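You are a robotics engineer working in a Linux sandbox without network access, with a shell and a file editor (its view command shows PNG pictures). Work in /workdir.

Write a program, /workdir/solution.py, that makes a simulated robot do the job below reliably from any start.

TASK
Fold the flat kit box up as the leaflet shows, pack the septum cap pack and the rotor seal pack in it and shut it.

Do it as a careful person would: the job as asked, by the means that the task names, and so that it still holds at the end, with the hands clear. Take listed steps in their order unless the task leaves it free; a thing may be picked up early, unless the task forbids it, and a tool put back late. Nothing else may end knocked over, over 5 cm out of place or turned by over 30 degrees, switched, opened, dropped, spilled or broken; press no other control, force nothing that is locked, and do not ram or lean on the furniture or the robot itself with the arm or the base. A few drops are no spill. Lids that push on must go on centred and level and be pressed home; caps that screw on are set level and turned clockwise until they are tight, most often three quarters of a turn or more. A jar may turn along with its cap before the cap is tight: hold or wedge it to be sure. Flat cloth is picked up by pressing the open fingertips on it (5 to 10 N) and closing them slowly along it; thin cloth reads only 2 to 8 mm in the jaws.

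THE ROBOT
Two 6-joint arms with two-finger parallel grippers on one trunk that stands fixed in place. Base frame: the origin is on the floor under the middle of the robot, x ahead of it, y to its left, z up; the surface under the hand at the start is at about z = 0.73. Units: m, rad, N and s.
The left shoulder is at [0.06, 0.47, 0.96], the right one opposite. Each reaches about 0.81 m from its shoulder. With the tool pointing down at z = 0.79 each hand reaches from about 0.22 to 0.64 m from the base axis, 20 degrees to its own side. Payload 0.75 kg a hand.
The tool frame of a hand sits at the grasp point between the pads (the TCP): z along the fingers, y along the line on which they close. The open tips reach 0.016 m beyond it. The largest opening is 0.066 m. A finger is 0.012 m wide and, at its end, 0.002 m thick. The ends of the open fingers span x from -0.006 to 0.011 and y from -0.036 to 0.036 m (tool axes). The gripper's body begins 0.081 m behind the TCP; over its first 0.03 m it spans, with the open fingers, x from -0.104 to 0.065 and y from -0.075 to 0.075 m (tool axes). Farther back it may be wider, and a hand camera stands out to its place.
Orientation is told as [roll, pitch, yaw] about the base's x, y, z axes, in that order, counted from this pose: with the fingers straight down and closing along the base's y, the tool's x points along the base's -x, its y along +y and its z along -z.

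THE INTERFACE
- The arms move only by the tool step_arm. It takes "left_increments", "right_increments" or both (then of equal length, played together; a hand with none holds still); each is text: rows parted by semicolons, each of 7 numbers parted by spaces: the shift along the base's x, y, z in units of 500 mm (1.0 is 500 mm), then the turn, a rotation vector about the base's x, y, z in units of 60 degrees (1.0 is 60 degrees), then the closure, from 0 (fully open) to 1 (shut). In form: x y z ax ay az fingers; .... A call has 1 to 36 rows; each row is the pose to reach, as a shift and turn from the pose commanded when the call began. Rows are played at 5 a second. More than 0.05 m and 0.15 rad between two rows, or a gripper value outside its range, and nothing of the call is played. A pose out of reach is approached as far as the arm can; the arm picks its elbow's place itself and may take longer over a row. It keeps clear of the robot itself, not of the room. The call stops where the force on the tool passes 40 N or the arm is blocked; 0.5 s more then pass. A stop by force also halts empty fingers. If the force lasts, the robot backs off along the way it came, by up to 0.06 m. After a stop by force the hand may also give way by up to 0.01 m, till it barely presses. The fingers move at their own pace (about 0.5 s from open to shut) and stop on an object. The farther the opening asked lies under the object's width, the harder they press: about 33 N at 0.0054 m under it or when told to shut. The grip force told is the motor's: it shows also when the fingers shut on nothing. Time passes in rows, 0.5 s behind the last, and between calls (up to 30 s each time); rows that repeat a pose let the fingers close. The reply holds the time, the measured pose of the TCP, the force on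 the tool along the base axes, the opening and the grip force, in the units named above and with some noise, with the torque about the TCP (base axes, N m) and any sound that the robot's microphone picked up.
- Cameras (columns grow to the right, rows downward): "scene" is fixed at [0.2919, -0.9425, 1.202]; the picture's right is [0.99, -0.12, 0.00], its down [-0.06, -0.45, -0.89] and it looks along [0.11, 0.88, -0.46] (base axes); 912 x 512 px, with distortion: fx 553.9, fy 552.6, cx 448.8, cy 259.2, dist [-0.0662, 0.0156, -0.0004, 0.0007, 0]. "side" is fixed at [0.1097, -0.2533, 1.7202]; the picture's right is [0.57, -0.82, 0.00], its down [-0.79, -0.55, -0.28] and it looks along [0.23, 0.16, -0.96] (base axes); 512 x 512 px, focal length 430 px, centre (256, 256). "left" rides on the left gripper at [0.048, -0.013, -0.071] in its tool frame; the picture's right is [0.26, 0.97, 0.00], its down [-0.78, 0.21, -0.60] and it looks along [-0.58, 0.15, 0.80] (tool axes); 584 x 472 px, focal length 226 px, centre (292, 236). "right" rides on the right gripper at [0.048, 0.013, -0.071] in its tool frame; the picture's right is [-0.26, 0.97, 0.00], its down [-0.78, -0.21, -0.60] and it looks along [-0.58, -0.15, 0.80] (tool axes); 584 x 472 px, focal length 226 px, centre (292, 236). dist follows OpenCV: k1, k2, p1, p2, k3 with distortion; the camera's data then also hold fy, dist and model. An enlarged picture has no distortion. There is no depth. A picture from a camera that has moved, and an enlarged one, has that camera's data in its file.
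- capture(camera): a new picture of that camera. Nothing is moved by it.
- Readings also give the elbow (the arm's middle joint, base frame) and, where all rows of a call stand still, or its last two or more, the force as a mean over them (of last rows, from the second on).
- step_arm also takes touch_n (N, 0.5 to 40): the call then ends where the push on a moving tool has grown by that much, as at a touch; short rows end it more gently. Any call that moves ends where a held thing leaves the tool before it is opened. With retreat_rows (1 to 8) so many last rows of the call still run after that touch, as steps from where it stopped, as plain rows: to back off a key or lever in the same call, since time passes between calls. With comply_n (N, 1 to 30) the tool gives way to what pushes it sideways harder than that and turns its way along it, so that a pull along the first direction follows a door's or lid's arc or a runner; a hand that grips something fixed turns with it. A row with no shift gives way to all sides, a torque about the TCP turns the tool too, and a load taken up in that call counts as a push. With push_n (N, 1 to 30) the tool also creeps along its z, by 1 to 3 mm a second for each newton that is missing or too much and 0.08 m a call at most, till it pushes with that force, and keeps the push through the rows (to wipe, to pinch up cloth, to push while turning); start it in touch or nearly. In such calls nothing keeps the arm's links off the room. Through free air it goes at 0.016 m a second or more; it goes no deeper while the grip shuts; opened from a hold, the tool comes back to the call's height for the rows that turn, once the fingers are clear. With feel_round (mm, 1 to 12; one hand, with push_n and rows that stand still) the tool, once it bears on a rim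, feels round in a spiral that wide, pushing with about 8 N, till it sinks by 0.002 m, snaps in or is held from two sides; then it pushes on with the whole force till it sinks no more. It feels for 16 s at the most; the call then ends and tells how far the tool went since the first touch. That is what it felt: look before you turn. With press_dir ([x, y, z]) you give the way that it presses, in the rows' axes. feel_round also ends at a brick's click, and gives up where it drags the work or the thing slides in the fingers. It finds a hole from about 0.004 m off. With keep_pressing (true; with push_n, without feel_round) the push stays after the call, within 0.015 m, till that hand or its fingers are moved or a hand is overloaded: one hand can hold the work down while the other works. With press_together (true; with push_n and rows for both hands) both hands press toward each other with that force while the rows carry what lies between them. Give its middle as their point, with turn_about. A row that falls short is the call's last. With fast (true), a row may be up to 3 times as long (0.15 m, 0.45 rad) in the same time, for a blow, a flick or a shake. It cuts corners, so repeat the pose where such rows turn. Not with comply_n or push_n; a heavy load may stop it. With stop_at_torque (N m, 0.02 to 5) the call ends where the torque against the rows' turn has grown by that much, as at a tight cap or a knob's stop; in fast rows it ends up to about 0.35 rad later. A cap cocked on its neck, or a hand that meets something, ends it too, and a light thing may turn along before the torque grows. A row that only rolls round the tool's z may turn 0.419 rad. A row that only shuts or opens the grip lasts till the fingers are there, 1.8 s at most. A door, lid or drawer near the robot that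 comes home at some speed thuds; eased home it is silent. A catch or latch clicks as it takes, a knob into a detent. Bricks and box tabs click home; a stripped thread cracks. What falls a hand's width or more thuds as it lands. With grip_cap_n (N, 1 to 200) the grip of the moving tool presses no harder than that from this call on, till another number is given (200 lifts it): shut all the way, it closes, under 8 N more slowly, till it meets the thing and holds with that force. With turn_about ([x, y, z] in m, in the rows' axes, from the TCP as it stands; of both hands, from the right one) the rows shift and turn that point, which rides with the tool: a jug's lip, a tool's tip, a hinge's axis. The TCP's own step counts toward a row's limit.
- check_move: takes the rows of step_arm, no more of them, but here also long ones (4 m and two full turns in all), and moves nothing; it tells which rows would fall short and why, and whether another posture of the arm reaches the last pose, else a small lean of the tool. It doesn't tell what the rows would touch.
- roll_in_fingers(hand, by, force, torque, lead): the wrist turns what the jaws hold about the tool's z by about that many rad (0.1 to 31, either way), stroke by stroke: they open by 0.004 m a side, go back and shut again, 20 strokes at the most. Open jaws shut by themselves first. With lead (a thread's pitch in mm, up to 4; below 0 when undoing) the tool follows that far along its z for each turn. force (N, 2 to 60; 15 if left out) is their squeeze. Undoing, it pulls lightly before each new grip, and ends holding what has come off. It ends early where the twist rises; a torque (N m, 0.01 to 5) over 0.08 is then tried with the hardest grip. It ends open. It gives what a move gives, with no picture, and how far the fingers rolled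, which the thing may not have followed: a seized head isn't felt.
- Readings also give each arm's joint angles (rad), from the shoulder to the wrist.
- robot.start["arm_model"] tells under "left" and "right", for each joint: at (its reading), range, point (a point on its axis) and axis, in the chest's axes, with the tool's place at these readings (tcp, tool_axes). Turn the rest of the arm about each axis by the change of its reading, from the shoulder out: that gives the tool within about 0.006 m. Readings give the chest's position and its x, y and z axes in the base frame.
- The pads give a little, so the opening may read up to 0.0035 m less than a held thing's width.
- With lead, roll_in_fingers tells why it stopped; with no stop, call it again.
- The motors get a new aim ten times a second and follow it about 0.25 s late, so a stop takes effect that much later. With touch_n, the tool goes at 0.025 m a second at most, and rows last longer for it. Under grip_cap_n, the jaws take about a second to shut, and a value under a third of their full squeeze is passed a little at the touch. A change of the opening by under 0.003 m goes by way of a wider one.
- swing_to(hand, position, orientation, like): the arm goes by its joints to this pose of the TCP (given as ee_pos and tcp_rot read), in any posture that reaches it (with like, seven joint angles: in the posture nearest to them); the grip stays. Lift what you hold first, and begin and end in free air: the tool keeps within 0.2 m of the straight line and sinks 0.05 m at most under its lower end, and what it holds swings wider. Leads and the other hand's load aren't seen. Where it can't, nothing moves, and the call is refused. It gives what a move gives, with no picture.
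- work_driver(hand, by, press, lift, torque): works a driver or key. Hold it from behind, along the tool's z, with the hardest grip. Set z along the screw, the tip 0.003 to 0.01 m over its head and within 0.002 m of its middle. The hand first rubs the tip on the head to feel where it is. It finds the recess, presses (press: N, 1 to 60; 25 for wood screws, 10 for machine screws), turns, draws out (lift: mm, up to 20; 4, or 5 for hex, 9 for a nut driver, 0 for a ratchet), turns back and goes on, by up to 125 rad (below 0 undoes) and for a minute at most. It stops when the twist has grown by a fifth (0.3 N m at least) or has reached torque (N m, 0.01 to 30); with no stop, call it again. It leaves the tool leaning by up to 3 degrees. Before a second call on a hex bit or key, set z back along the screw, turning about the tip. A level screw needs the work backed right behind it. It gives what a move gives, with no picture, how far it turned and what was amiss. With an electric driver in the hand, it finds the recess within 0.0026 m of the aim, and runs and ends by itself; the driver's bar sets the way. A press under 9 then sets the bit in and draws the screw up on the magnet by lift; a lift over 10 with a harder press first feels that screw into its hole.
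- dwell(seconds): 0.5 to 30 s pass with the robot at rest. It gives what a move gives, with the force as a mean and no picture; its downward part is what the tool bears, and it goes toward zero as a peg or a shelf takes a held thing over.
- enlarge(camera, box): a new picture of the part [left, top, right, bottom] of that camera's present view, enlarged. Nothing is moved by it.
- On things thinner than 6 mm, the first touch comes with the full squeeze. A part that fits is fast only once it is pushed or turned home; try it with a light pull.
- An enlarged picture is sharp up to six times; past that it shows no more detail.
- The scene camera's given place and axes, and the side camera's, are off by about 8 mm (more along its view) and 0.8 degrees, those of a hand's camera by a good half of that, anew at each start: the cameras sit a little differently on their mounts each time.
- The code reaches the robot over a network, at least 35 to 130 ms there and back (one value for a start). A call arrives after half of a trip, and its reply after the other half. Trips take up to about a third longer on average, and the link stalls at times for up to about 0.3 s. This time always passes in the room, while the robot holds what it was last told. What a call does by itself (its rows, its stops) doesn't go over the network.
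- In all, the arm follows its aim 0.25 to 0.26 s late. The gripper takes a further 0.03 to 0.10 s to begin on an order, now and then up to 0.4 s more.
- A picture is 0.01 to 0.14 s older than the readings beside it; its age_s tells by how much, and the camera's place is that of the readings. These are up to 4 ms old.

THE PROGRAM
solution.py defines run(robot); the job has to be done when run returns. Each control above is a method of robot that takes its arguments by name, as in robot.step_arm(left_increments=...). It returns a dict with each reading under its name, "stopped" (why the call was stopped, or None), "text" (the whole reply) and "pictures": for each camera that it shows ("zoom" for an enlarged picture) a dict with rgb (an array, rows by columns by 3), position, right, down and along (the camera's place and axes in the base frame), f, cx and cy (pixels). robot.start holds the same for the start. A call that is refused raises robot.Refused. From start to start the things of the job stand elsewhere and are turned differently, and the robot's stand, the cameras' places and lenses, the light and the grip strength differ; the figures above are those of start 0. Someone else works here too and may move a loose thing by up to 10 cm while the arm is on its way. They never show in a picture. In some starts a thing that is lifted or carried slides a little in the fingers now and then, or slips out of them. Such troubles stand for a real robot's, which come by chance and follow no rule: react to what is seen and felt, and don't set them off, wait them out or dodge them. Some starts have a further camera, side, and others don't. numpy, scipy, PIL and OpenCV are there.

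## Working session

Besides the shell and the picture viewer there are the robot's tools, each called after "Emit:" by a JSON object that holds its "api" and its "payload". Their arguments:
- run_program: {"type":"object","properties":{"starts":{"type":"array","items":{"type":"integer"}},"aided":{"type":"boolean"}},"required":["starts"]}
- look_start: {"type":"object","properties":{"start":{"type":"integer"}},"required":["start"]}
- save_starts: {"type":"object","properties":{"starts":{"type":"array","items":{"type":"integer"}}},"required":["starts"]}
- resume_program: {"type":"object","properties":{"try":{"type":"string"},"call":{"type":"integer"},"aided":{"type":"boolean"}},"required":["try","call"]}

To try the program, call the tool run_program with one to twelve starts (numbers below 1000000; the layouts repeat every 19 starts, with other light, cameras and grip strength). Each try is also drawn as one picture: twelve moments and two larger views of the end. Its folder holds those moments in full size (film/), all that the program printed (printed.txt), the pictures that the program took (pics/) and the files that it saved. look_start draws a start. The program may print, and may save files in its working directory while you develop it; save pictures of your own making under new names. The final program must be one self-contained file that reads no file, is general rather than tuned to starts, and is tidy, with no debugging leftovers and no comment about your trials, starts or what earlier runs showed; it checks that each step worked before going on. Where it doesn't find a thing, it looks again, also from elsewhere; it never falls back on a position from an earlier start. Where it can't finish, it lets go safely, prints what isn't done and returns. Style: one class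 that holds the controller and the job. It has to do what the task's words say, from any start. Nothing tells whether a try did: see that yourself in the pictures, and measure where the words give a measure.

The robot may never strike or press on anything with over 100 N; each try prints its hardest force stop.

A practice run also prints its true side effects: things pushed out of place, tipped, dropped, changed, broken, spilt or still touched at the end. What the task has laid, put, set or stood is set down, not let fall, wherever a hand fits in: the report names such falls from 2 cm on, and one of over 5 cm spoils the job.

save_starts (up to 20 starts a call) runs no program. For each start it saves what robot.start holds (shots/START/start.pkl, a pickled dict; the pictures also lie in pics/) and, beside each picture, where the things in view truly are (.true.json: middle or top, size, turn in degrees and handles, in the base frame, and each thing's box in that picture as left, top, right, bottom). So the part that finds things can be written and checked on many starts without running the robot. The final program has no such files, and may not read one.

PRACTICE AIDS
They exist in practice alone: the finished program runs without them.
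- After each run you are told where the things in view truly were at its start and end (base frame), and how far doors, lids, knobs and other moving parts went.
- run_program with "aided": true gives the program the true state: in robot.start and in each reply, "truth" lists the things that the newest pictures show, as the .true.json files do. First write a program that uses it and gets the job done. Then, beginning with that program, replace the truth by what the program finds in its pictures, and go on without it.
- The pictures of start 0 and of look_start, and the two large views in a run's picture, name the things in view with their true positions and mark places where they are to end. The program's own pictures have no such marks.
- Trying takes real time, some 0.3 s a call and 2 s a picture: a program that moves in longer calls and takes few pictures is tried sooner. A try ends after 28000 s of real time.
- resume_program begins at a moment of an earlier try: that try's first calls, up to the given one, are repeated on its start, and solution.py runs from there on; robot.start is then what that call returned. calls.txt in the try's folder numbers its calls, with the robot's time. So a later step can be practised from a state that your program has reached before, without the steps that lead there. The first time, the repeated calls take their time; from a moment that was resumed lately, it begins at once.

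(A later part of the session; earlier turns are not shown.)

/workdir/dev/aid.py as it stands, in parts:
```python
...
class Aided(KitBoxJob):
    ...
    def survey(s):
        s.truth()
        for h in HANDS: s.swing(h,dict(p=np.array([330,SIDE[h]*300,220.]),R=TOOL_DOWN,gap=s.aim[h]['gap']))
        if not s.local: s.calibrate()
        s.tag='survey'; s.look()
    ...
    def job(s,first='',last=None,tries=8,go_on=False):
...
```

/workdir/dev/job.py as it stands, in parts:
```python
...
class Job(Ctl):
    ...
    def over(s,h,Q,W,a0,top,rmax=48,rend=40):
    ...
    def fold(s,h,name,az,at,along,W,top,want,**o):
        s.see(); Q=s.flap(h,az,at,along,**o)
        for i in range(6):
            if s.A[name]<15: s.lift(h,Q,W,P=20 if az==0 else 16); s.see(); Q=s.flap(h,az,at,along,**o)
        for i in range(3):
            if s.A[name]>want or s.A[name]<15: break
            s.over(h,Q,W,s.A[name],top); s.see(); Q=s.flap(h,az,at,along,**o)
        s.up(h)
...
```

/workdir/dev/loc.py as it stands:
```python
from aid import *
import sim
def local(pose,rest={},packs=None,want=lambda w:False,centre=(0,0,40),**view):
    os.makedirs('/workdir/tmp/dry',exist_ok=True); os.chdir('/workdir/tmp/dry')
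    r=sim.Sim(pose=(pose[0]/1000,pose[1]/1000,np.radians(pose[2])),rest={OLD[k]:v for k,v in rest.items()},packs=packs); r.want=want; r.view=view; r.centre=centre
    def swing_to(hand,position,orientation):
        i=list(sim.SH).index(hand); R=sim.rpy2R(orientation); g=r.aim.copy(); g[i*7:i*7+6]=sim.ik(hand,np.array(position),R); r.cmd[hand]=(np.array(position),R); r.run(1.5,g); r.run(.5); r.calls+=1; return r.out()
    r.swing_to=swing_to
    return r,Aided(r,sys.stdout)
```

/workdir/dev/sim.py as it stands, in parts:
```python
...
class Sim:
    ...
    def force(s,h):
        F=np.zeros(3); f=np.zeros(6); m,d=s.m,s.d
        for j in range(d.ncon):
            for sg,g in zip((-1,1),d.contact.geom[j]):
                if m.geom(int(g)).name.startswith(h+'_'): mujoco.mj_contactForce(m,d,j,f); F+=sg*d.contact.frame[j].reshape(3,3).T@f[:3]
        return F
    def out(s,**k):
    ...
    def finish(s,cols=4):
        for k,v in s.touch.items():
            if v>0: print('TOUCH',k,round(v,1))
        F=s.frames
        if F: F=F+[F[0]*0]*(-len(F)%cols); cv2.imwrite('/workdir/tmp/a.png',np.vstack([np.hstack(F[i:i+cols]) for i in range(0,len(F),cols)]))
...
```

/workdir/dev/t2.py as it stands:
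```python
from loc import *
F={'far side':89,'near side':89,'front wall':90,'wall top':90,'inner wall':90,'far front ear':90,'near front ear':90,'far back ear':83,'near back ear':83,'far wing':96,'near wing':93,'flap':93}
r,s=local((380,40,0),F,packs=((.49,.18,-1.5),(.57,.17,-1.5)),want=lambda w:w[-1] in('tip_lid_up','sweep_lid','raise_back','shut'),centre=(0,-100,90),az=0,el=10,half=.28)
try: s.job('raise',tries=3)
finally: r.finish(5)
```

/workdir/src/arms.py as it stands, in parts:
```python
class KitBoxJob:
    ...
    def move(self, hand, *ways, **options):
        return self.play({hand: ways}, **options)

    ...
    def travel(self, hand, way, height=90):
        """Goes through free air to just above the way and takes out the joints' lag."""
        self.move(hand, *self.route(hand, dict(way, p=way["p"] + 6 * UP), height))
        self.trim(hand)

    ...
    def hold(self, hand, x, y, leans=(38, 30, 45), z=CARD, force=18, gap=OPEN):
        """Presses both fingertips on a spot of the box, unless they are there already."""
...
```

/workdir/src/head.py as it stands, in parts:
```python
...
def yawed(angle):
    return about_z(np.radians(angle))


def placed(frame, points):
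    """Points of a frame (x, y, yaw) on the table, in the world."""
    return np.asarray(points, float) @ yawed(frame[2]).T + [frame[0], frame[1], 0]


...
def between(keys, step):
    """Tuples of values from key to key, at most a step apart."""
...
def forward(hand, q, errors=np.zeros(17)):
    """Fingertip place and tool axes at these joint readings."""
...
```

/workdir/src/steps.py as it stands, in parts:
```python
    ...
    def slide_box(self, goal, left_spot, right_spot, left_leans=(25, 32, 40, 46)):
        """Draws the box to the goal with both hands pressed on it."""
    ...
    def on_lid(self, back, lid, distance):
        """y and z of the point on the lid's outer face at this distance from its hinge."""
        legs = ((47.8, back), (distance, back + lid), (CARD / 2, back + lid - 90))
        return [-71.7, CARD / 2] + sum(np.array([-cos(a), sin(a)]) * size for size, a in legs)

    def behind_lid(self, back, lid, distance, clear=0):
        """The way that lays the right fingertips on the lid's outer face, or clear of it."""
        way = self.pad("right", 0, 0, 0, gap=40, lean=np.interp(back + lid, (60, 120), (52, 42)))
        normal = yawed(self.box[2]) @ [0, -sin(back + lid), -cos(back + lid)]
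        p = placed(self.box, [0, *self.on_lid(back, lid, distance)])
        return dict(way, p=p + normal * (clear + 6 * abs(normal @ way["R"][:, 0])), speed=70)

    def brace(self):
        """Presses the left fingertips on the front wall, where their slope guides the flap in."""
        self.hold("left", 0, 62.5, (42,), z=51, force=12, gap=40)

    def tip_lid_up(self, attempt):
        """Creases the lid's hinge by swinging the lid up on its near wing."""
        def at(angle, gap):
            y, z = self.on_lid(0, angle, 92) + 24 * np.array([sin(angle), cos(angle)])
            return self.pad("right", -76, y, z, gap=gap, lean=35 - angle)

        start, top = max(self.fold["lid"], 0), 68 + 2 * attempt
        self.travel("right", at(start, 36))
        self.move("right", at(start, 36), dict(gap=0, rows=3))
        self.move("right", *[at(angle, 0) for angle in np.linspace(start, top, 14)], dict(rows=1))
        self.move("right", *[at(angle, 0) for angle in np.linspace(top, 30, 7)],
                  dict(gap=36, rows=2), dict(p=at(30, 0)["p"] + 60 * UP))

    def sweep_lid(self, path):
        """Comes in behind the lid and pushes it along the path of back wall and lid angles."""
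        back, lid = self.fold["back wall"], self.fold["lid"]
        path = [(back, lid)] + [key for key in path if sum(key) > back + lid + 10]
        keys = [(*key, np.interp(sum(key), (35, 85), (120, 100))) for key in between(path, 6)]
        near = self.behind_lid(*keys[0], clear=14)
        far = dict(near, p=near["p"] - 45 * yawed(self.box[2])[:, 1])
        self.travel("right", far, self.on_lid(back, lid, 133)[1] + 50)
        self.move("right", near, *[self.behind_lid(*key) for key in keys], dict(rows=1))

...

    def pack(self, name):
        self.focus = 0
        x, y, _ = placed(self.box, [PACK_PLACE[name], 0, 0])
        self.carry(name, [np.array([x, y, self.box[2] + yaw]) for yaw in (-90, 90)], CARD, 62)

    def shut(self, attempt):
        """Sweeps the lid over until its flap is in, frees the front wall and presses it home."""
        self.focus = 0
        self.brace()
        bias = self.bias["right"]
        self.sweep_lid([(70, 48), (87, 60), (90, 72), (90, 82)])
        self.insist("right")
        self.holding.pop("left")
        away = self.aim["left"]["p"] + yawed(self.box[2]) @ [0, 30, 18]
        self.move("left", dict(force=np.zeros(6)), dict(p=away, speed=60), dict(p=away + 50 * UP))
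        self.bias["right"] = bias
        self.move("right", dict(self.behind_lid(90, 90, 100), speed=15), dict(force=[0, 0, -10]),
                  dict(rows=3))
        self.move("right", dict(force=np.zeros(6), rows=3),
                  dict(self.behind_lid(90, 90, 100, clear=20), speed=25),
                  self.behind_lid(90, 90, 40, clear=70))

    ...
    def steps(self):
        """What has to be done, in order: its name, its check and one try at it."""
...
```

View /workdir/tmp/a.png

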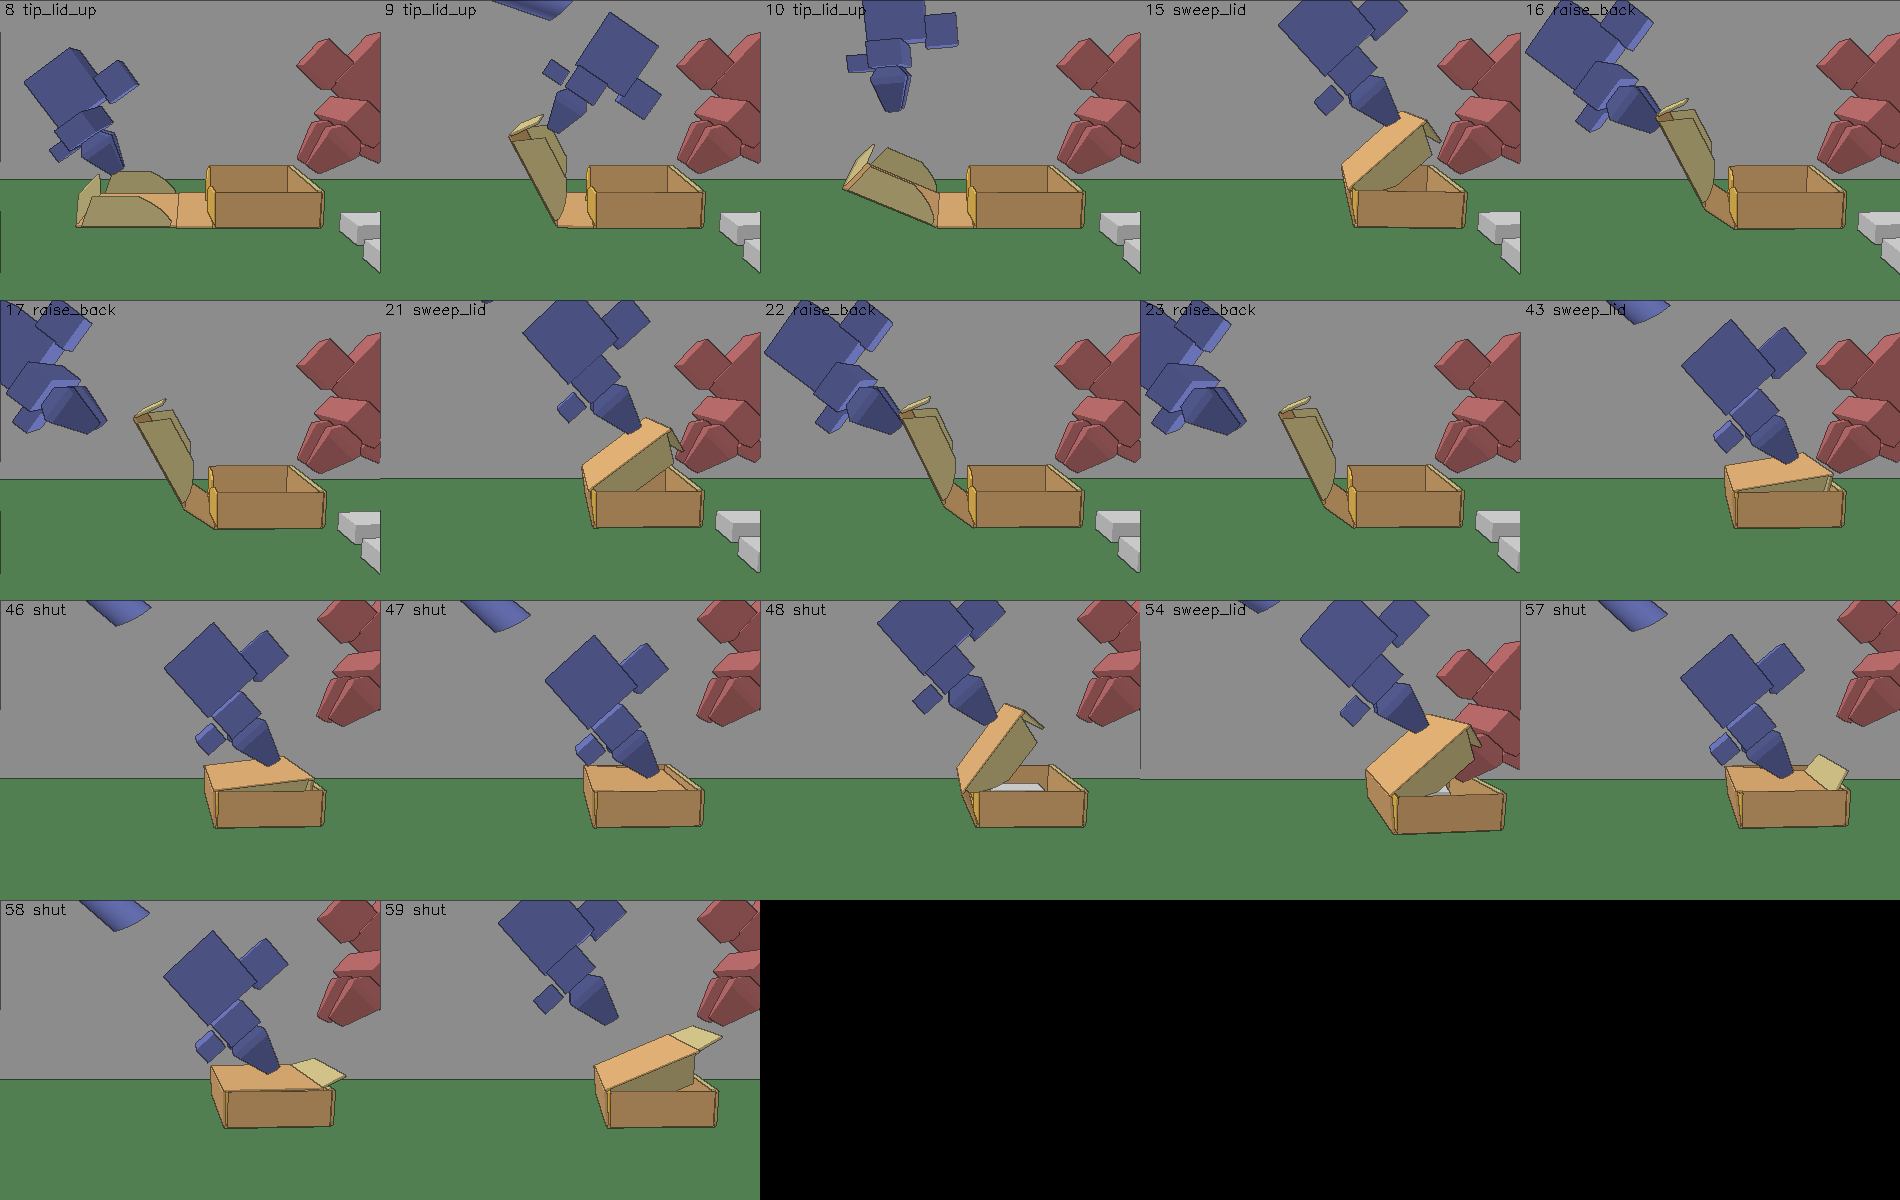

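```bash
cd /workdir; cat tmp/dry/trace.txt | cut -c1-150 | sed -n '3,18p;36,52p'
```

```text
5 hold/travel l at[0 62 64] e[0 0 0] dR[-0. -0. -0.] F0 w40.0/40.0 g0 box[0 0 0] 
6 brace/hold l at[0 62 55] e[0 0 0] dR[0. -0.  0.1] F13 w40.0/40.0 g0 box[0 0 0] 
7 tip_lid_up/travel r at[-76 -211  33] e[1 1 1] dR[0.1 -0.1 0. ] F0 w36.0/36.0 g0 box[0 0 0] 
8 raise_back/tip_lid_up r at[-76 -211  27] e[1 0 1] dR[0.1 -0.4 0.3] F3 w2.5/0.0 g19 box[1 1 0] nw=90
9 raise_back/tip_lid_up r at[-76 -133  98] e[3 -5 -1] dR[-0.7 0.3 -0.3] F3 w2.5/0.0 g19 box[2 1 0] back=2 lid=61
10 raise_back/tip_lid_up r at[-76 -188 128] e[-1 -1 -3] dR[-0.2 0.3 0.1] F0 w36.0/36.0 g0 box[2 1 0] back=-0 lid=24 nw=93
11 r at[ 0 -295 116] e[-1 0 -2] dR[-0.1 0.3 0. ] F0 w66.0/66.0 g0 box[2 1 0] 
# 12 t=26 raise the back wall: lid=24 [382.  41.   0.]
13 sweep_lid/travel r at[ 0 -283  36] e[-1 0 -1] dR[-0.  0.2 -0. ] F0 w40.0/40.0 g0 box[0 0 0] 
15 raise_back/sweep_lid r at[ 0  2 114] e[7 -4 11] dR[0.7 0.3 -0.5] F11 w40.4/40.0 g1 box[4 1 1] tilt1 back=79 lid=57 fbe=89 ns=91 nbe=168 nw=88
16 raise_back r at[ 0 -162 116] e[1 0 1] dR[0. -0.2 -0. ] F0 w40.0/40.0 g0 box[3 1 0] back=35 lid=28 fbe=85 ns=89 nbe=92 nw=93
17 raise_back r at[ 0 -222 116] e[1 1 0] dR[0. -0.1 -0.1] F0 w40.0/40.0 g0 box[3 1 0] 
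18 r at[ 0 -295 116] e[0 0 -1] dR[0. 0.1 0. ] F0 w66.0/66.0 g0 box[3 1 0] 
# 19 t=47 raise the back wall: back=34 lid=27 fbe=85 nbe=92 [385.  43.   1.]
20 sweep_lid/travel r at[ 0 -226 121] e[1 0 1] dR[0.1 -0.2 0. ] F0 w40.0/40.0 g0 box[0 0 0] 
21 raise_back/sweep_lid r at[ 0  2 114] e[1 -1 -1] dR[-0.1 0.1 -0.1] F1 w40.0/40.0 g0 box[0 0 0] back=83 lid=60 fbe=89 nbe=90
# 39 t=94 pack the rotor seal pack:  [385.  43.   2.]
40 hold/travel l at[0 62 64] e[0 0 0] dR[0. 0. -0.] F0 w40.0/40.0 g0 box[0 0 0] 
41 brace/hold l at[0 62 55] e[0 0 0] dR[-0. -0. 0.] F13 w40.0/40.0 g0 box[0 0 0] 
42 sweep_lid/travel r at[ 0 -220 125] e[0 0 0] dR[0. -0. 0.] F0 w40.0/40.0 g0 box[0 0 0] 
43 shut/sweep_lid r at[0 27 68] e[3 -1 2] dR[0.2 0.1 -0.4] F2 w40.0/40.0 g0 box[2 1 0] back=87 lid=83 flap=103 fbe=89 nbe=89
44 shut/insist r at[0 27 68] e[3 0 2] dR[0.3 -0.2 -0.4] F2 w40.0/40.0 g0 box[2 1 0] 
45 shut/insist r at[0 27 68] e[3 1 2] dR[0.3 -0.3 -0.4] F3 w39.8/40.0 g1 box[2 1 0] 
46 shut l at[ 0 92 123] e[0 0 -2] dR[0.1 0.1 0. ] F0 w40.0/40.0 g0 box[0 1 0] lid=86 flap=93
47 shut r at[0 28 55] e[-2 0 -6] dR[-0.4 -0.  0.2] F9 w40.0/40.0 g0 box[-1 0 0] lid=95
48 shut r at[ 0 -32 125] e[1 -1 -1] dR[-0.1 -0. -0.2] F0 w40.0/40.0 g0 box[0 4 0] back=67 lid=59 nbe=92
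49 l at[ 0 155 116] e[-1 0 -1] dR[0.  0.1 -0. ] F0 w66.0/66.0 g0 r at[ 0 -295 116] e[0 0 -2] dR[-0.  0.1 0. ] F0 w66.0/66.0 g0 box[0 4 0] back=44 lid=
# 50 t=122 shut the lid: back=44 lid=51 [384.  47.   1.]
51 hold/travel l at[0 62 64] e[0 0 0] dR[-0. -0. 0.] F0 w40.0/40.0 g0 box[0 0 0] 
52 brace/hold l at[0 62 55] e[0 0 0] dR[0. -0. 0.] F13 w40.0/40.0 g0 box[0 0 0] 
53 sweep_lid/travel r at[ 0 -161 142] e[0 0 0] dR[0. -0. -0.] F0 w40.0/40.0 g0 box[0 0 0] 
54 shut/sweep_lid r at[0 27 68] e[22 10 49] dR[4.8 -1.4 -3.3] F25 w40.0/40.0 g0 box[19 43 -1] back=84 lid=55 fbe=89 ns=91 nbe=172 nw=89
55 shut/insist r at[0 27 68] e[22 9 40] dR[4.2 -1.8 -3.1] F42 w40.0/40.0 g0 box[19 42 0] back=80 lid=63 flap=82 fs=92 fw=109 nbe=124 nw=132
```

```bash
cd /workdir; python - <<'E'
s=open('src/steps.py').read()
a=s.index('    def sweep_lid('); b=s.index('    def pack(self')
new='''    def sweep_lid(self, ending):
        """Comes in behind the lid and pushes it over. The fingertips drag outward along it, so
        that the back wall stands before the wings come down on the ears."""
        back, lid = self.fold["back wall"], self.fold["lid"]
        path = [(30, 42, 120), (35, 42, 50), (60, 42, 58), (88, 48, 80)] + ending
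        keys = between([(back, lid, np.interp(back + lid, (35, 75), (120, 45)))]
                       + [key for key in path if key[0] + key[1] > back + lid + 20], 6)
        near = self.behind_lid(*keys[0], clear=14)
        far = dict(near, p=near["p"] - 45 * yawed(self.box[2])[:, 1])
        self.travel("right", far, self.on_lid(back, lid, 133)[1] + 40)
        self.move("right", near, *[self.behind_lid(*key) for key in keys], dict(rows=1))

    def raise_back(self, attempt):
        self.focus = -200
        if self.fold["back wall"] + self.fold["lid"] < 8:
            self.slide_box((380, 40, 0), 0, -170, (15, 20, 10))
        self.brace()
        if self.fold["back wall"] + self.fold["lid"] < 17:
            return self.tip_lid_up(attempt)
        self.sweep_lid([])
        self.move("right", *[self.behind_lid(*key, 80) for key in between([(88, 48), (42, 24)], 7)])
        self.move("right", dict(p=self.aim["right"]["p"] - 80 * yawed(self.box[2])[:, 1]))

'''
s=s[:a]+new+s[b:]
s=s.replace('self.sweep_lid([(70, 48), (87, 60), (90, 72), (90, 82)])','self.sweep_lid([(90, 70, 92), (90, 82, 100)])')
open('src/steps.py','w').write(s)
E
cd dev; time python t2.py 2>&1 | tail -30; cat ../tmp/dry/trace.txt | cut -c1-170 | grep -v travel | grep -E 'sweep|shut'
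```

```text
latch 0.0
4 t=8 survey: front=90 top=90 in=90 flap=93 fs=89 ffe=90 fbe=83 fw=96 ns=89 nfe=90 nbe=83 nw=93 [380.  40.   0.]
12 t=26 raise the back wall: lid=24 [382.  41.   0.]
19 t=48 raise the back wall: back=35 lid=26 fbe=85 nbe=85 [382.  42.   0.]
25 t=65 raise the back wall:  [382.  42.   0.]
32 t=79 pack the septum cap pack:  [382.  42.   0.]
39 t=94 pack the rotor seal pack:  [382.  42.   1.]
50 t=121 shut the lid: back=46 lid=51 [382.  63.   0.]
61 t=147 shut the lid:  [378.  71.   0.]
NOT DONE shut the lid
15 raise_back/sweep_lid r at[ 0 -17 106] e[2 -2 0] dR[0. -0. -0.2] F1 w40.0/40.0 g0 box[0 0 0] back=80 lid=58 fbe=89 nbe=89
21 raise_back/sweep_lid r at[ 0 -17 106] e[2 -2 -2] dR[-0.2 0.1 -0.2] F1 w40.0/40.0 g0 box[0 0 0] back=80 lid=58 fbe=89 nbe=89
43 shut/sweep_lid r at[0 27 68] e[18 -10 20] dR[1.3 0.7 -1.4] F24 w40.8/40.0 g2 box[15 13 -1] back=91 lid=64 flap=96 fbe=90 nbe=90
44 shut/insist r at[0 27 68] e[17 1 0] dR[0.8 -1.9 -2.6] F15 w39.7/40.0 g1 box[17 17 -1] lid=80 flap=124
45 shut/insist r at[0 27 68] e[14 -1 -2] dR[0.5 -1.3 -2.1] F11 w39.1/40.0 g3 box[16 16 0] back=87 lid=85 flap=115
46 shut l at[ 0 92 123] e[0 0 -2] dR[0.1 0.1 0. ] F0 w40.0/40.0 g0 box[-22 24  0] back=90 lid=89 flap=93
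47 shut r at[0 28 55] e[-8 3 -5] dR[-0.4 0.1 1. ] F10 w39.9/40.0 g0 box[-5 17 0] back=88 lid=95
48 shut r at[ 0 -32 125] e[1 -1 0] dR[-0. -0.1 -0.1] F0 w40.0/40.0 g0 box[0 22 0] back=59 lid=60 fbe=87 nbe=87
# 50 t=121 shut the lid: back=46 lid=51 [382.  63.   0.]
54 shut/sweep_lid r at[0 27 68] e[6 -3 3] dR[0.2 0.1 -0.5] F6 w40.1/40.0 g0 box[3 2 0] back=90 lid=79 flap=111 fbe=90 nbe=90
55 shut/insist r at[0 27 68] e[6 -2 3] dR[0.3 -0.1 -0.7] F7 w40.0/40.0 g0 box[3 2 0] 
56 shut/insist r at[0 27 68] e[6 -2 1] dR[0.2 -0.2 -0.7] F4 w39.9/40.0 g0 box[3 2 0] back=88 lid=83 flap=106
57 shut l at[ 0 93 123] e[-1 0 -2] dR[0.1 0.1 0. ] F0 w40.0/40.0 g0 box[-6 6 0] lid=87 flap=93
58 shut r at[0 28 55] e[-6 2 -6] dR[-0.4 0.  0.7] F10 w40.0/40.0 g0 box[-6 4 0] lid=95
59 shut r at[ 0 -32 125] e[1 -1 0] dR[0. -0.1 -0.1] F0 w40.0/40.0 g0 box[-3 8 0] back=65 lid=60 fbe=88 nbe=88
# 61 t=147 shut the lid:  [378.  71.   0.]
# NOT DONE shut the lid
real	0m36.898s
user	0m36.230s
sys	0m0.099s
```

```bash
cd /workdir; python - <<'E'
s=open('src/steps.py').read()
s=s.replace('p = placed(self.box, [0, *self.on_lid(back, lid, distance)])','p = placed(self.box, [-30, *self.on_lid(back, lid, distance)])')
s=s.replace('way = self.pad("right", 0, 0, 0, gap=40, lean','way = self.pad("right", 0, 0, 0, gap=30, lean')
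s=s.replace('self.hold("left", 0, 62.5, (42,), z=51, force=12, gap=40)','self.hold("left", 34, 64.5, (24,), z=51, force=12, gap=30)')
open('src/steps.py','w').write(s)
E
cd dev; cat > t4.py <<'E'
from loc import *
F={'far side':89,'near side':89,'front wall':90,'wall top':90,'inner wall':90,'far front ear':90,'near front ear':90,'far back ear':83,'near back ear':83,'far wing':96,'near wing':93,'flap':93,'lid':24}
r,s=local((380,40,0),F,packs=((.49,.18,-1.5),(.57,.17,-1.5)),centre=(0,-100,90),az=0,el=10,half=.28)
s.survey(); run0=r.run; n=[0]
def run(T,goal=None):
    run0(T,goal); n[0]+=1
    if n[0]%2: return
    A={k:np.degrees(r.d.qpos[r.m.joint(k).qposadr[0]]) for k in('back','lid','flap','bear-')}; F=r.force('right'); sl=A['back']+A['lid']
    o=r.out(); p=forward('right',np.delete(o['right_joint angles'],2))[0]-[380,40,0]; H=np.array([-71.7-47.8*cos(A['back']),1.5+47.8*sin(A['back'])])
    print({k:int(v) for k,v in A.items()},'d',round((p[1:]-H)@[-cos(sl),sin(sl)]),'Fn,Ft',round(F[1:]@[-sin(sl),-cos(sl)],2),round(F[1:]@[-cos(sl),sin(sl)],2),(r.d.body('base').xpos*1000).round())
s.brace(); mv=s.travel
def tr(*a): mv(*a); r.run=run
s.travel=tr
s.sweep_lid([(90, 70, 92), (90, 82, 100)]); r.finish()
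E
python t4.py
```

```text
latch 0.0
4 t=8 survey: front=90 top=90 in=90 back=-2 lid=19 flap=93 fs=89 ffe=90 fbe=83 fw=96 ns=89 nfe=90 nbe=83 nw=93 [380.  40.   0.]
{'back': -6, 'lid': 18, 'flap': 93, 'bear-': 83} d 155 Fn,Ft 0.0 0.0 [388.  40. 732.]
{'back': -6, 'lid': 18, 'flap': 93, 'bear-': 83} d 132 Fn,Ft 0.0 0.0 [389.  40. 732.]
{'back': -6, 'lid': 22, 'flap': 93, 'bear-': 83} d 122 Fn,Ft 0.0 0.0 [389.  40. 732.]
{'back': -1, 'lid': 24, 'flap': 93, 'bear-': 83} d 120 Fn,Ft 0.11 -0.01 [389.  40. 732.]
{'back': 2, 'lid': 28, 'flap': 93, 'bear-': 83} d 121 Fn,Ft 0.19 -0.03 [390.  40. 732.]
{'back': 6, 'lid': 31, 'flap': 93, 'bear-': 83} d 122 Fn,Ft 0.2 0.02 [390.  40. 733.]
{'back': 10, 'lid': 35, 'flap': 93, 'bear-': 83} d 123 Fn,Ft 0.25 0.1 [391.  40. 734.]
{'back': 14, 'lid': 39, 'flap': 93, 'bear-': 83} d 124 Fn,Ft 0.35 0.26 [391.  40. 734.]
{'back': 19, 'lid': 43, 'flap': 93, 'bear-': 83} d 124 Fn,Ft 0.41 0.35 [392.  40. 735.]
{'back': 21, 'lid': 46, 'flap': 93, 'bear-': 83} d 121 Fn,Ft 0.55 0.62 [392.  40. 735.]
{'back': 22, 'lid': 46, 'flap': 93, 'bear-': 83} d 108 Fn,Ft 0.83 0.95 [392.  40. 735.]
{'back': 23, 'lid': 46, 'flap': 93, 'bear-': 83} d 96 Fn,Ft 1.01 1.16 [393.  40. 735.]
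{'back': 24, 'lid': 46, 'flap': 93, 'bear-': 83} d 85 Fn,Ft 0.0 0.0 [393.  40. 735.]
{'back': 24, 'lid': 47, 'flap': 93, 'bear-': 83} d 73 Fn,Ft 1.27 1.43 [393.  40. 734.]
{'back': 26, 'lid': 49, 'flap': 93, 'bear-': 83} d 61 Fn,Ft 1.11 1.2 [393.  40. 733.]
{'back': 34, 'lid': 49, 'flap': 93, 'bear-': 84} d 55 Fn,Ft 1.02 0.54 [393.  40. 731.]
{'back': 45, 'lid': 46, 'flap': 93, 'bear-': 86} d 57 Fn,Ft 0.86 -0.11 [393.  40. 732.]
{'back': 55, 'lid': 46, 'flap': 93, 'bear-': 87} d 62 Fn,Ft 0.83 -0.43 [394.  39. 734.]
{'back': 62, 'lid': 45, 'flap': 93, 'bear-': 87} d 64 Fn,Ft 0.77 -0.45 [394.  39. 735.]
{'back': 68, 'lid': 45, 'flap': 93, 'bear-': 88} d 67 Fn,Ft 0.8 -0.63 [395.  39. 736.]
{'back': 74, 'lid': 47, 'flap': 93, 'bear-': 88} d 71 Fn,Ft 1.16 -0.89 [395.  38. 737.]
{'back': 80, 'lid': 49, 'flap': 93, 'bear-': 88} d 75 Fn,Ft 1.0 -0.76 [396.  38. 738.]
{'back': 88, 'lid': 50, 'flap': 93, 'bear-': 89} d 77 Fn,Ft 0.92 -0.7 [396.  38. 739.]
{'back': 90, 'lid': 61, 'flap': 94, 'bear-': 90} d 82 Fn,Ft 1.3 -0.98 [397.  38. 740.]
{'back': 90, 'lid': 72, 'flap': 97, 'bear-': 90} d 89 Fn,Ft 11.13 -6.1 [397.  38. 741.]
{'back': 90, 'lid': 86, 'flap': 92, 'bear-': 90} d 95 Fn,Ft 1.7 -1.12 [398.  39. 744.]
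```

```bash
cd /workdir; python - <<'E'
s=open('src/steps.py').read()
a=s.index('    def brace('); b=s.index('    def tip_lid_up')
s=s[:a]+'''    def brace(self, lean):
        """Presses the left fingertips on the front wall so that the box can't tip forward."""
        self.hold("left", 34, 68 - lean / 7, (lean,), z=51, force=14, gap=30)
        self.move("left", dict(force=yawed(self.box[2]) @ [0, -2.5, -14]))

'''+s[b:]
s=s.replace('''        self.brace()
        if self.fold''','''        self.brace(42)
        if self.fold''').replace('''        self.brace()
        bias''','''        self.brace(21)                              # the fingers' fronts guide the flap in
        bias''')
s=s.replace('(60, 42, 58), (88, 48, 80)]','(60, 42, 58), (88, 50, 76)]').replace('[(90, 70, 92), (90, 82, 100)]','[(89, 70, 80), (89, 82, 82)]').replace('between([(88, 48), (42, 24)], 7)','between([(88, 50), (42, 24)], 7)').replace('self.behind_lid(*key, 80) for','self.behind_lid(*key, 76) for').replace('self.behind_lid(90, 90, 100','self.behind_lid(90, 90, 84')
s=s.replace('''        self.holding.pop("left")
        away''','''        self.holding.pop("left")
        away''')
open('src/steps.py','w').write(s)
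E
cd dev; time python t2.py 2>&1 | tail -30; cat ../tmp/dry/trace.txt | cut -c1-170 | grep -v travel | grep -E 'sweep|shut|brace' | head -24
```

```text
latch 0.0
4 t=8 survey: front=90 top=90 in=90 flap=93 fs=89 ffe=90 fbe=83 fw=96 ns=89 nfe=90 nbe=83 nw=93 [380.  40.   0.]
13 t=27 raise the back wall: lid=24 [388.  40.  -1.]
21 t=49 raise the back wall: back=37 lid=27 fbe=85 nbe=85 [400.  37.   1.]
28 t=63 pack the septum cap pack:  [400.  38.   1.]
35 t=79 pack the rotor seal pack:  [401.  37.   1.]
47 t=105 shut the lid: back=44 lid=38 [410.  64.  -3.]
59 t=131 shut the lid: lid=50 [419.  71.  -4.]
NOT DONE shut the lid
6 brace/hold l at[34 62 55] e[1 0 0] dR[-0.1 -0.  0.2] F18 w29.8/30.0 g1 box[1 0 -1] 
7 raise_back/brace l at[34 62 55] e[1 0 0] dR[-0.1 -0.1 0.4] F19 w29.8/30.0 g0 box[1 0 0] 
14 raise_back/brace l at[25 62 55] e[4 -1 0] dR[-0.3 -0.2 0.9] F21 w30.0/30.0 g0 box[0 0 -1] 
17 raise_back/sweep_lid r at[-30 -18 101] e[4 -3 -1] dR[-0. -0.1 -0.4] F1 w30.0/30.0 g0 box[9 -1 0] back=83 lid=57 fbe=89 nbe=89
37 brace/hold l at[34 65 53] e[0 1 0] dR[-0.1 0.  0.3] F22 w29.7/30.0 g1 box[2 -1 -1] 
38 shut/brace l at[34 65 53] e[1 0 0] dR[-0.2 -0.2 0.4] F21 w29.8/30.0 g1 box[3 -2 -1] 
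40 shut/sweep_lid r at[-30  8 67] e[5 -2 12] dR[0.9 0.7 -0.4] F17 w29.7/30.0 g1 box[14 -4 -1] back=91 lid=72 flap=95 fbe=90 nbe=90
41 shut/insist r at[-30  8 67] e[5 3 12] dR[1.2 -0.2 -0.5] F23 w30.2/30.0 g1 box[13 -1 -1] 
42 shut/insist r at[-30  8 67] e[3 7 12] dR[1.3 -1. -0.4] F27 w30.3/30.0 g1 box[10 1 -1] 
43 shut l at[34 95 121] e[2 -2 2] dR[-0.3 -0.4 -0. ] F0 w30.0/30.0 g0 box[7 7 0] flap=92
44 shut r at[-30 12 55] e[0 14 24] dR[2.4 -1.1 0.5] F30 w29.7/30.0 g1 box[6 13 -1] back=89 lid=74
45 shut r at[-30 -32 125] e[2 0 0] dR[0.1 -0.2 -0.1] F0 w30.0/30.0 g0 box[9 26 0] back=64 lid=51 fbe=88 nbe=88
# 47 t=105 shut the lid: back=44 lid=38 [410.  64.  -3.]
49 brace/hold l at[34 65 53] e[2 0 0] dR[-0.1 -0.1 0.2] F17 w29.9/30.0 g0 box[1 0 0] 
50 shut/brace l at[34 65 53] e[2 -1 0] dR[-0.3 -0.4 0.3] F19 w30.0/30.0 g0 box[2 -1 0] 
52 shut/sweep_lid r at[-30  8 67] e[3 -1 3] dR[0.2 0.1 -0.2] F2 w30.1/30.0 g0 box[9 -2 0] back=90 lid=79 flap=106 fbe=90 nbe=90
53 shut/insist r at[-30  8 67] e[3 0 2] dR[0.3 -0.1 -0.3] F8 w30.1/30.0 g0 box[9 -2 -1] 
54 shut/insist r at[-30  8 67] e[3 0 0] dR[0.2 -0.2 -0.4] F5 w30.0/30.0 g0 box[9 -2 -1] back=89 lid=83 flap=103
55 shut l at[34 95 121] e[2 -1 2] dR[-0.3 -0.4 0. ] F0 w30.0/30.0 g0 box[7 -2 0] lid=86 flap=93
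56 shut r at[-30 12 55] e[0 -1 -5] dR[-0.3 -0.1 0.2] F10 w29.9/30.0 g0 box[6 -2 0] lid=94
57 shut r at[-30 -32 125] e[2 0 1] dR[0.2 -0.1 -0.2] F0 w30.0/30.0 g0 box[7 7 0] back=65 lid=60 fbe=88 nbe=88
# 59 t=131 shut the lid: lid=50 [419.  71.  -4.]
# NOT DONE shut the lid
real	0m34.329s
user	0m34.241s
sys	0m0.095s
```

```bash
cd /workdir; python - <<'E'
s=open('src/steps.py').read()
s=s.replace('''        self.hold("left", 34, 68 - lean / 7, (lean,), z=51, force=14, gap=30)
        self.move("left", dict(force=yawed(self.box[2]) @ [0, -2.5, -14]))
''','''        self.hold("left", 34, 62, (lean,), z=51, force=14, gap=30)
''')
s=s.replace('''    def shut(self, attempt):
        """Sweeps the lid over until its flap is in, frees the front wall and presses it home."""
        self.focus = 0
''','''    def shut(self, attempt):
        """Sweeps the lid over until its flap is in, frees the front wall and presses it home."""
        self.focus = 0
''')
open('src/steps.py','w').write(s)
E
cat > solution.py <<'E'
import sys
sys.path.insert(0,'/workdir/dev')
from aid import *
def run(robot): Aided(robot).job(tries=6)
E
cd dev; time python t2.py 2>&1 | tail -30; cat ../tmp/dry/trace.txt | cut -c1-170 | grep -v travel | grep -E 'sweep|shut|brace' | head -12
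```

```text
latch 0.0
4 t=8 survey: front=90 top=90 in=90 flap=93 fs=89 ffe=90 fbe=83 fw=96 ns=89 nfe=90 nbe=83 nw=93 [380.  40.   0.]
12 t=26 raise the back wall: lid=24 [392.  44.  -2.]
19 t=48 raise the back wall: back=37 lid=27 fbe=85 nbe=85 [406.  43.  -1.]
26 t=62 pack the septum cap pack:  [405.  43.  -1.]
33 t=77 pack the rotor seal pack:  [406.  42.  -0.]
44 t=103 shut the lid: back=45 lid=50 [415.  55.  -2.]
55 t=128 shut the lid:  [423.  68.  -5.]
NOT DONE shut the lid
6 brace/hold l at[34 62 55] e[1 0 0] dR[-0.1 -0.  0.2] F18 w29.8/30.0 g1 box[1 0 -1] 
15 raise_back/sweep_lid r at[-30 -18 101] e[5 -3 -1] dR[-0. -0.1 -0.5] F1 w29.9/30.0 g0 box[10 0 2] tilt2 back=84 lid=56 fbe=89 nbe=89
35 brace/hold l at[34 62 53] e[0 0 0] dR[-0.1 -0.1 0.1] F23 w29.7/30.0 g1 box[2 -1 -1] 
37 shut/sweep_lid r at[-30  8 67] e[5 -3 2] dR[0.2 0.2 -0.5] F4 w30.1/30.0 g0 box[13 0 -1] back=90 lid=78 flap=106 fbe=90 nbe=90
38 shut/insist r at[-30  8 67] e[5 -2 2] dR[0.2 -0.1 -0.5] F9 w30.1/30.0 g0 box[13 0 -1] 
39 shut/insist r at[-30  8 67] e[5 -1 1] dR[0.3 -0.3 -0.6] F10 w30.0/30.0 g0 box[13 0 -1] 
40 shut l at[34 92 121] e[2 -2 2] dR[-0.3 -0.4 -0. ] F0 w30.0/30.0 g0 box[4 3 0] lid=83 flap=94
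41 shut r at[-30 12 55] e[-4 1 -5] dR[-0.3 0.1 0.5] F10 w29.9/30.0 g0 box[4 3 0] lid=94
42 shut r at[-30 -32 125] e[2 0 1] dR[0.1 -0.1 -0.2] F0 w30.0/30.0 g0 box[8 12 0] back=62 lid=61 fbe=88 nbe=88
# 44 t=103 shut the lid: back=45 lid=50 [415.  55.  -2.]
46 brace/hold l at[34 62 53] e[1 0 0] dR[-0.1 -0.2 0.1] F16 w30.0/30.0 g0 box[1 0 0] 
48 shut/sweep_lid r at[-30  8 67] e[4 -1 8] dR[0.6 0.1 -0.3] F12 w29.7/30.0 g1 box[10 1 -1] back=91 lid=74 flap=108 fbe=90 nbe=90
real	0m31.981s
user	0m31.661s
sys	0m0.097s
```

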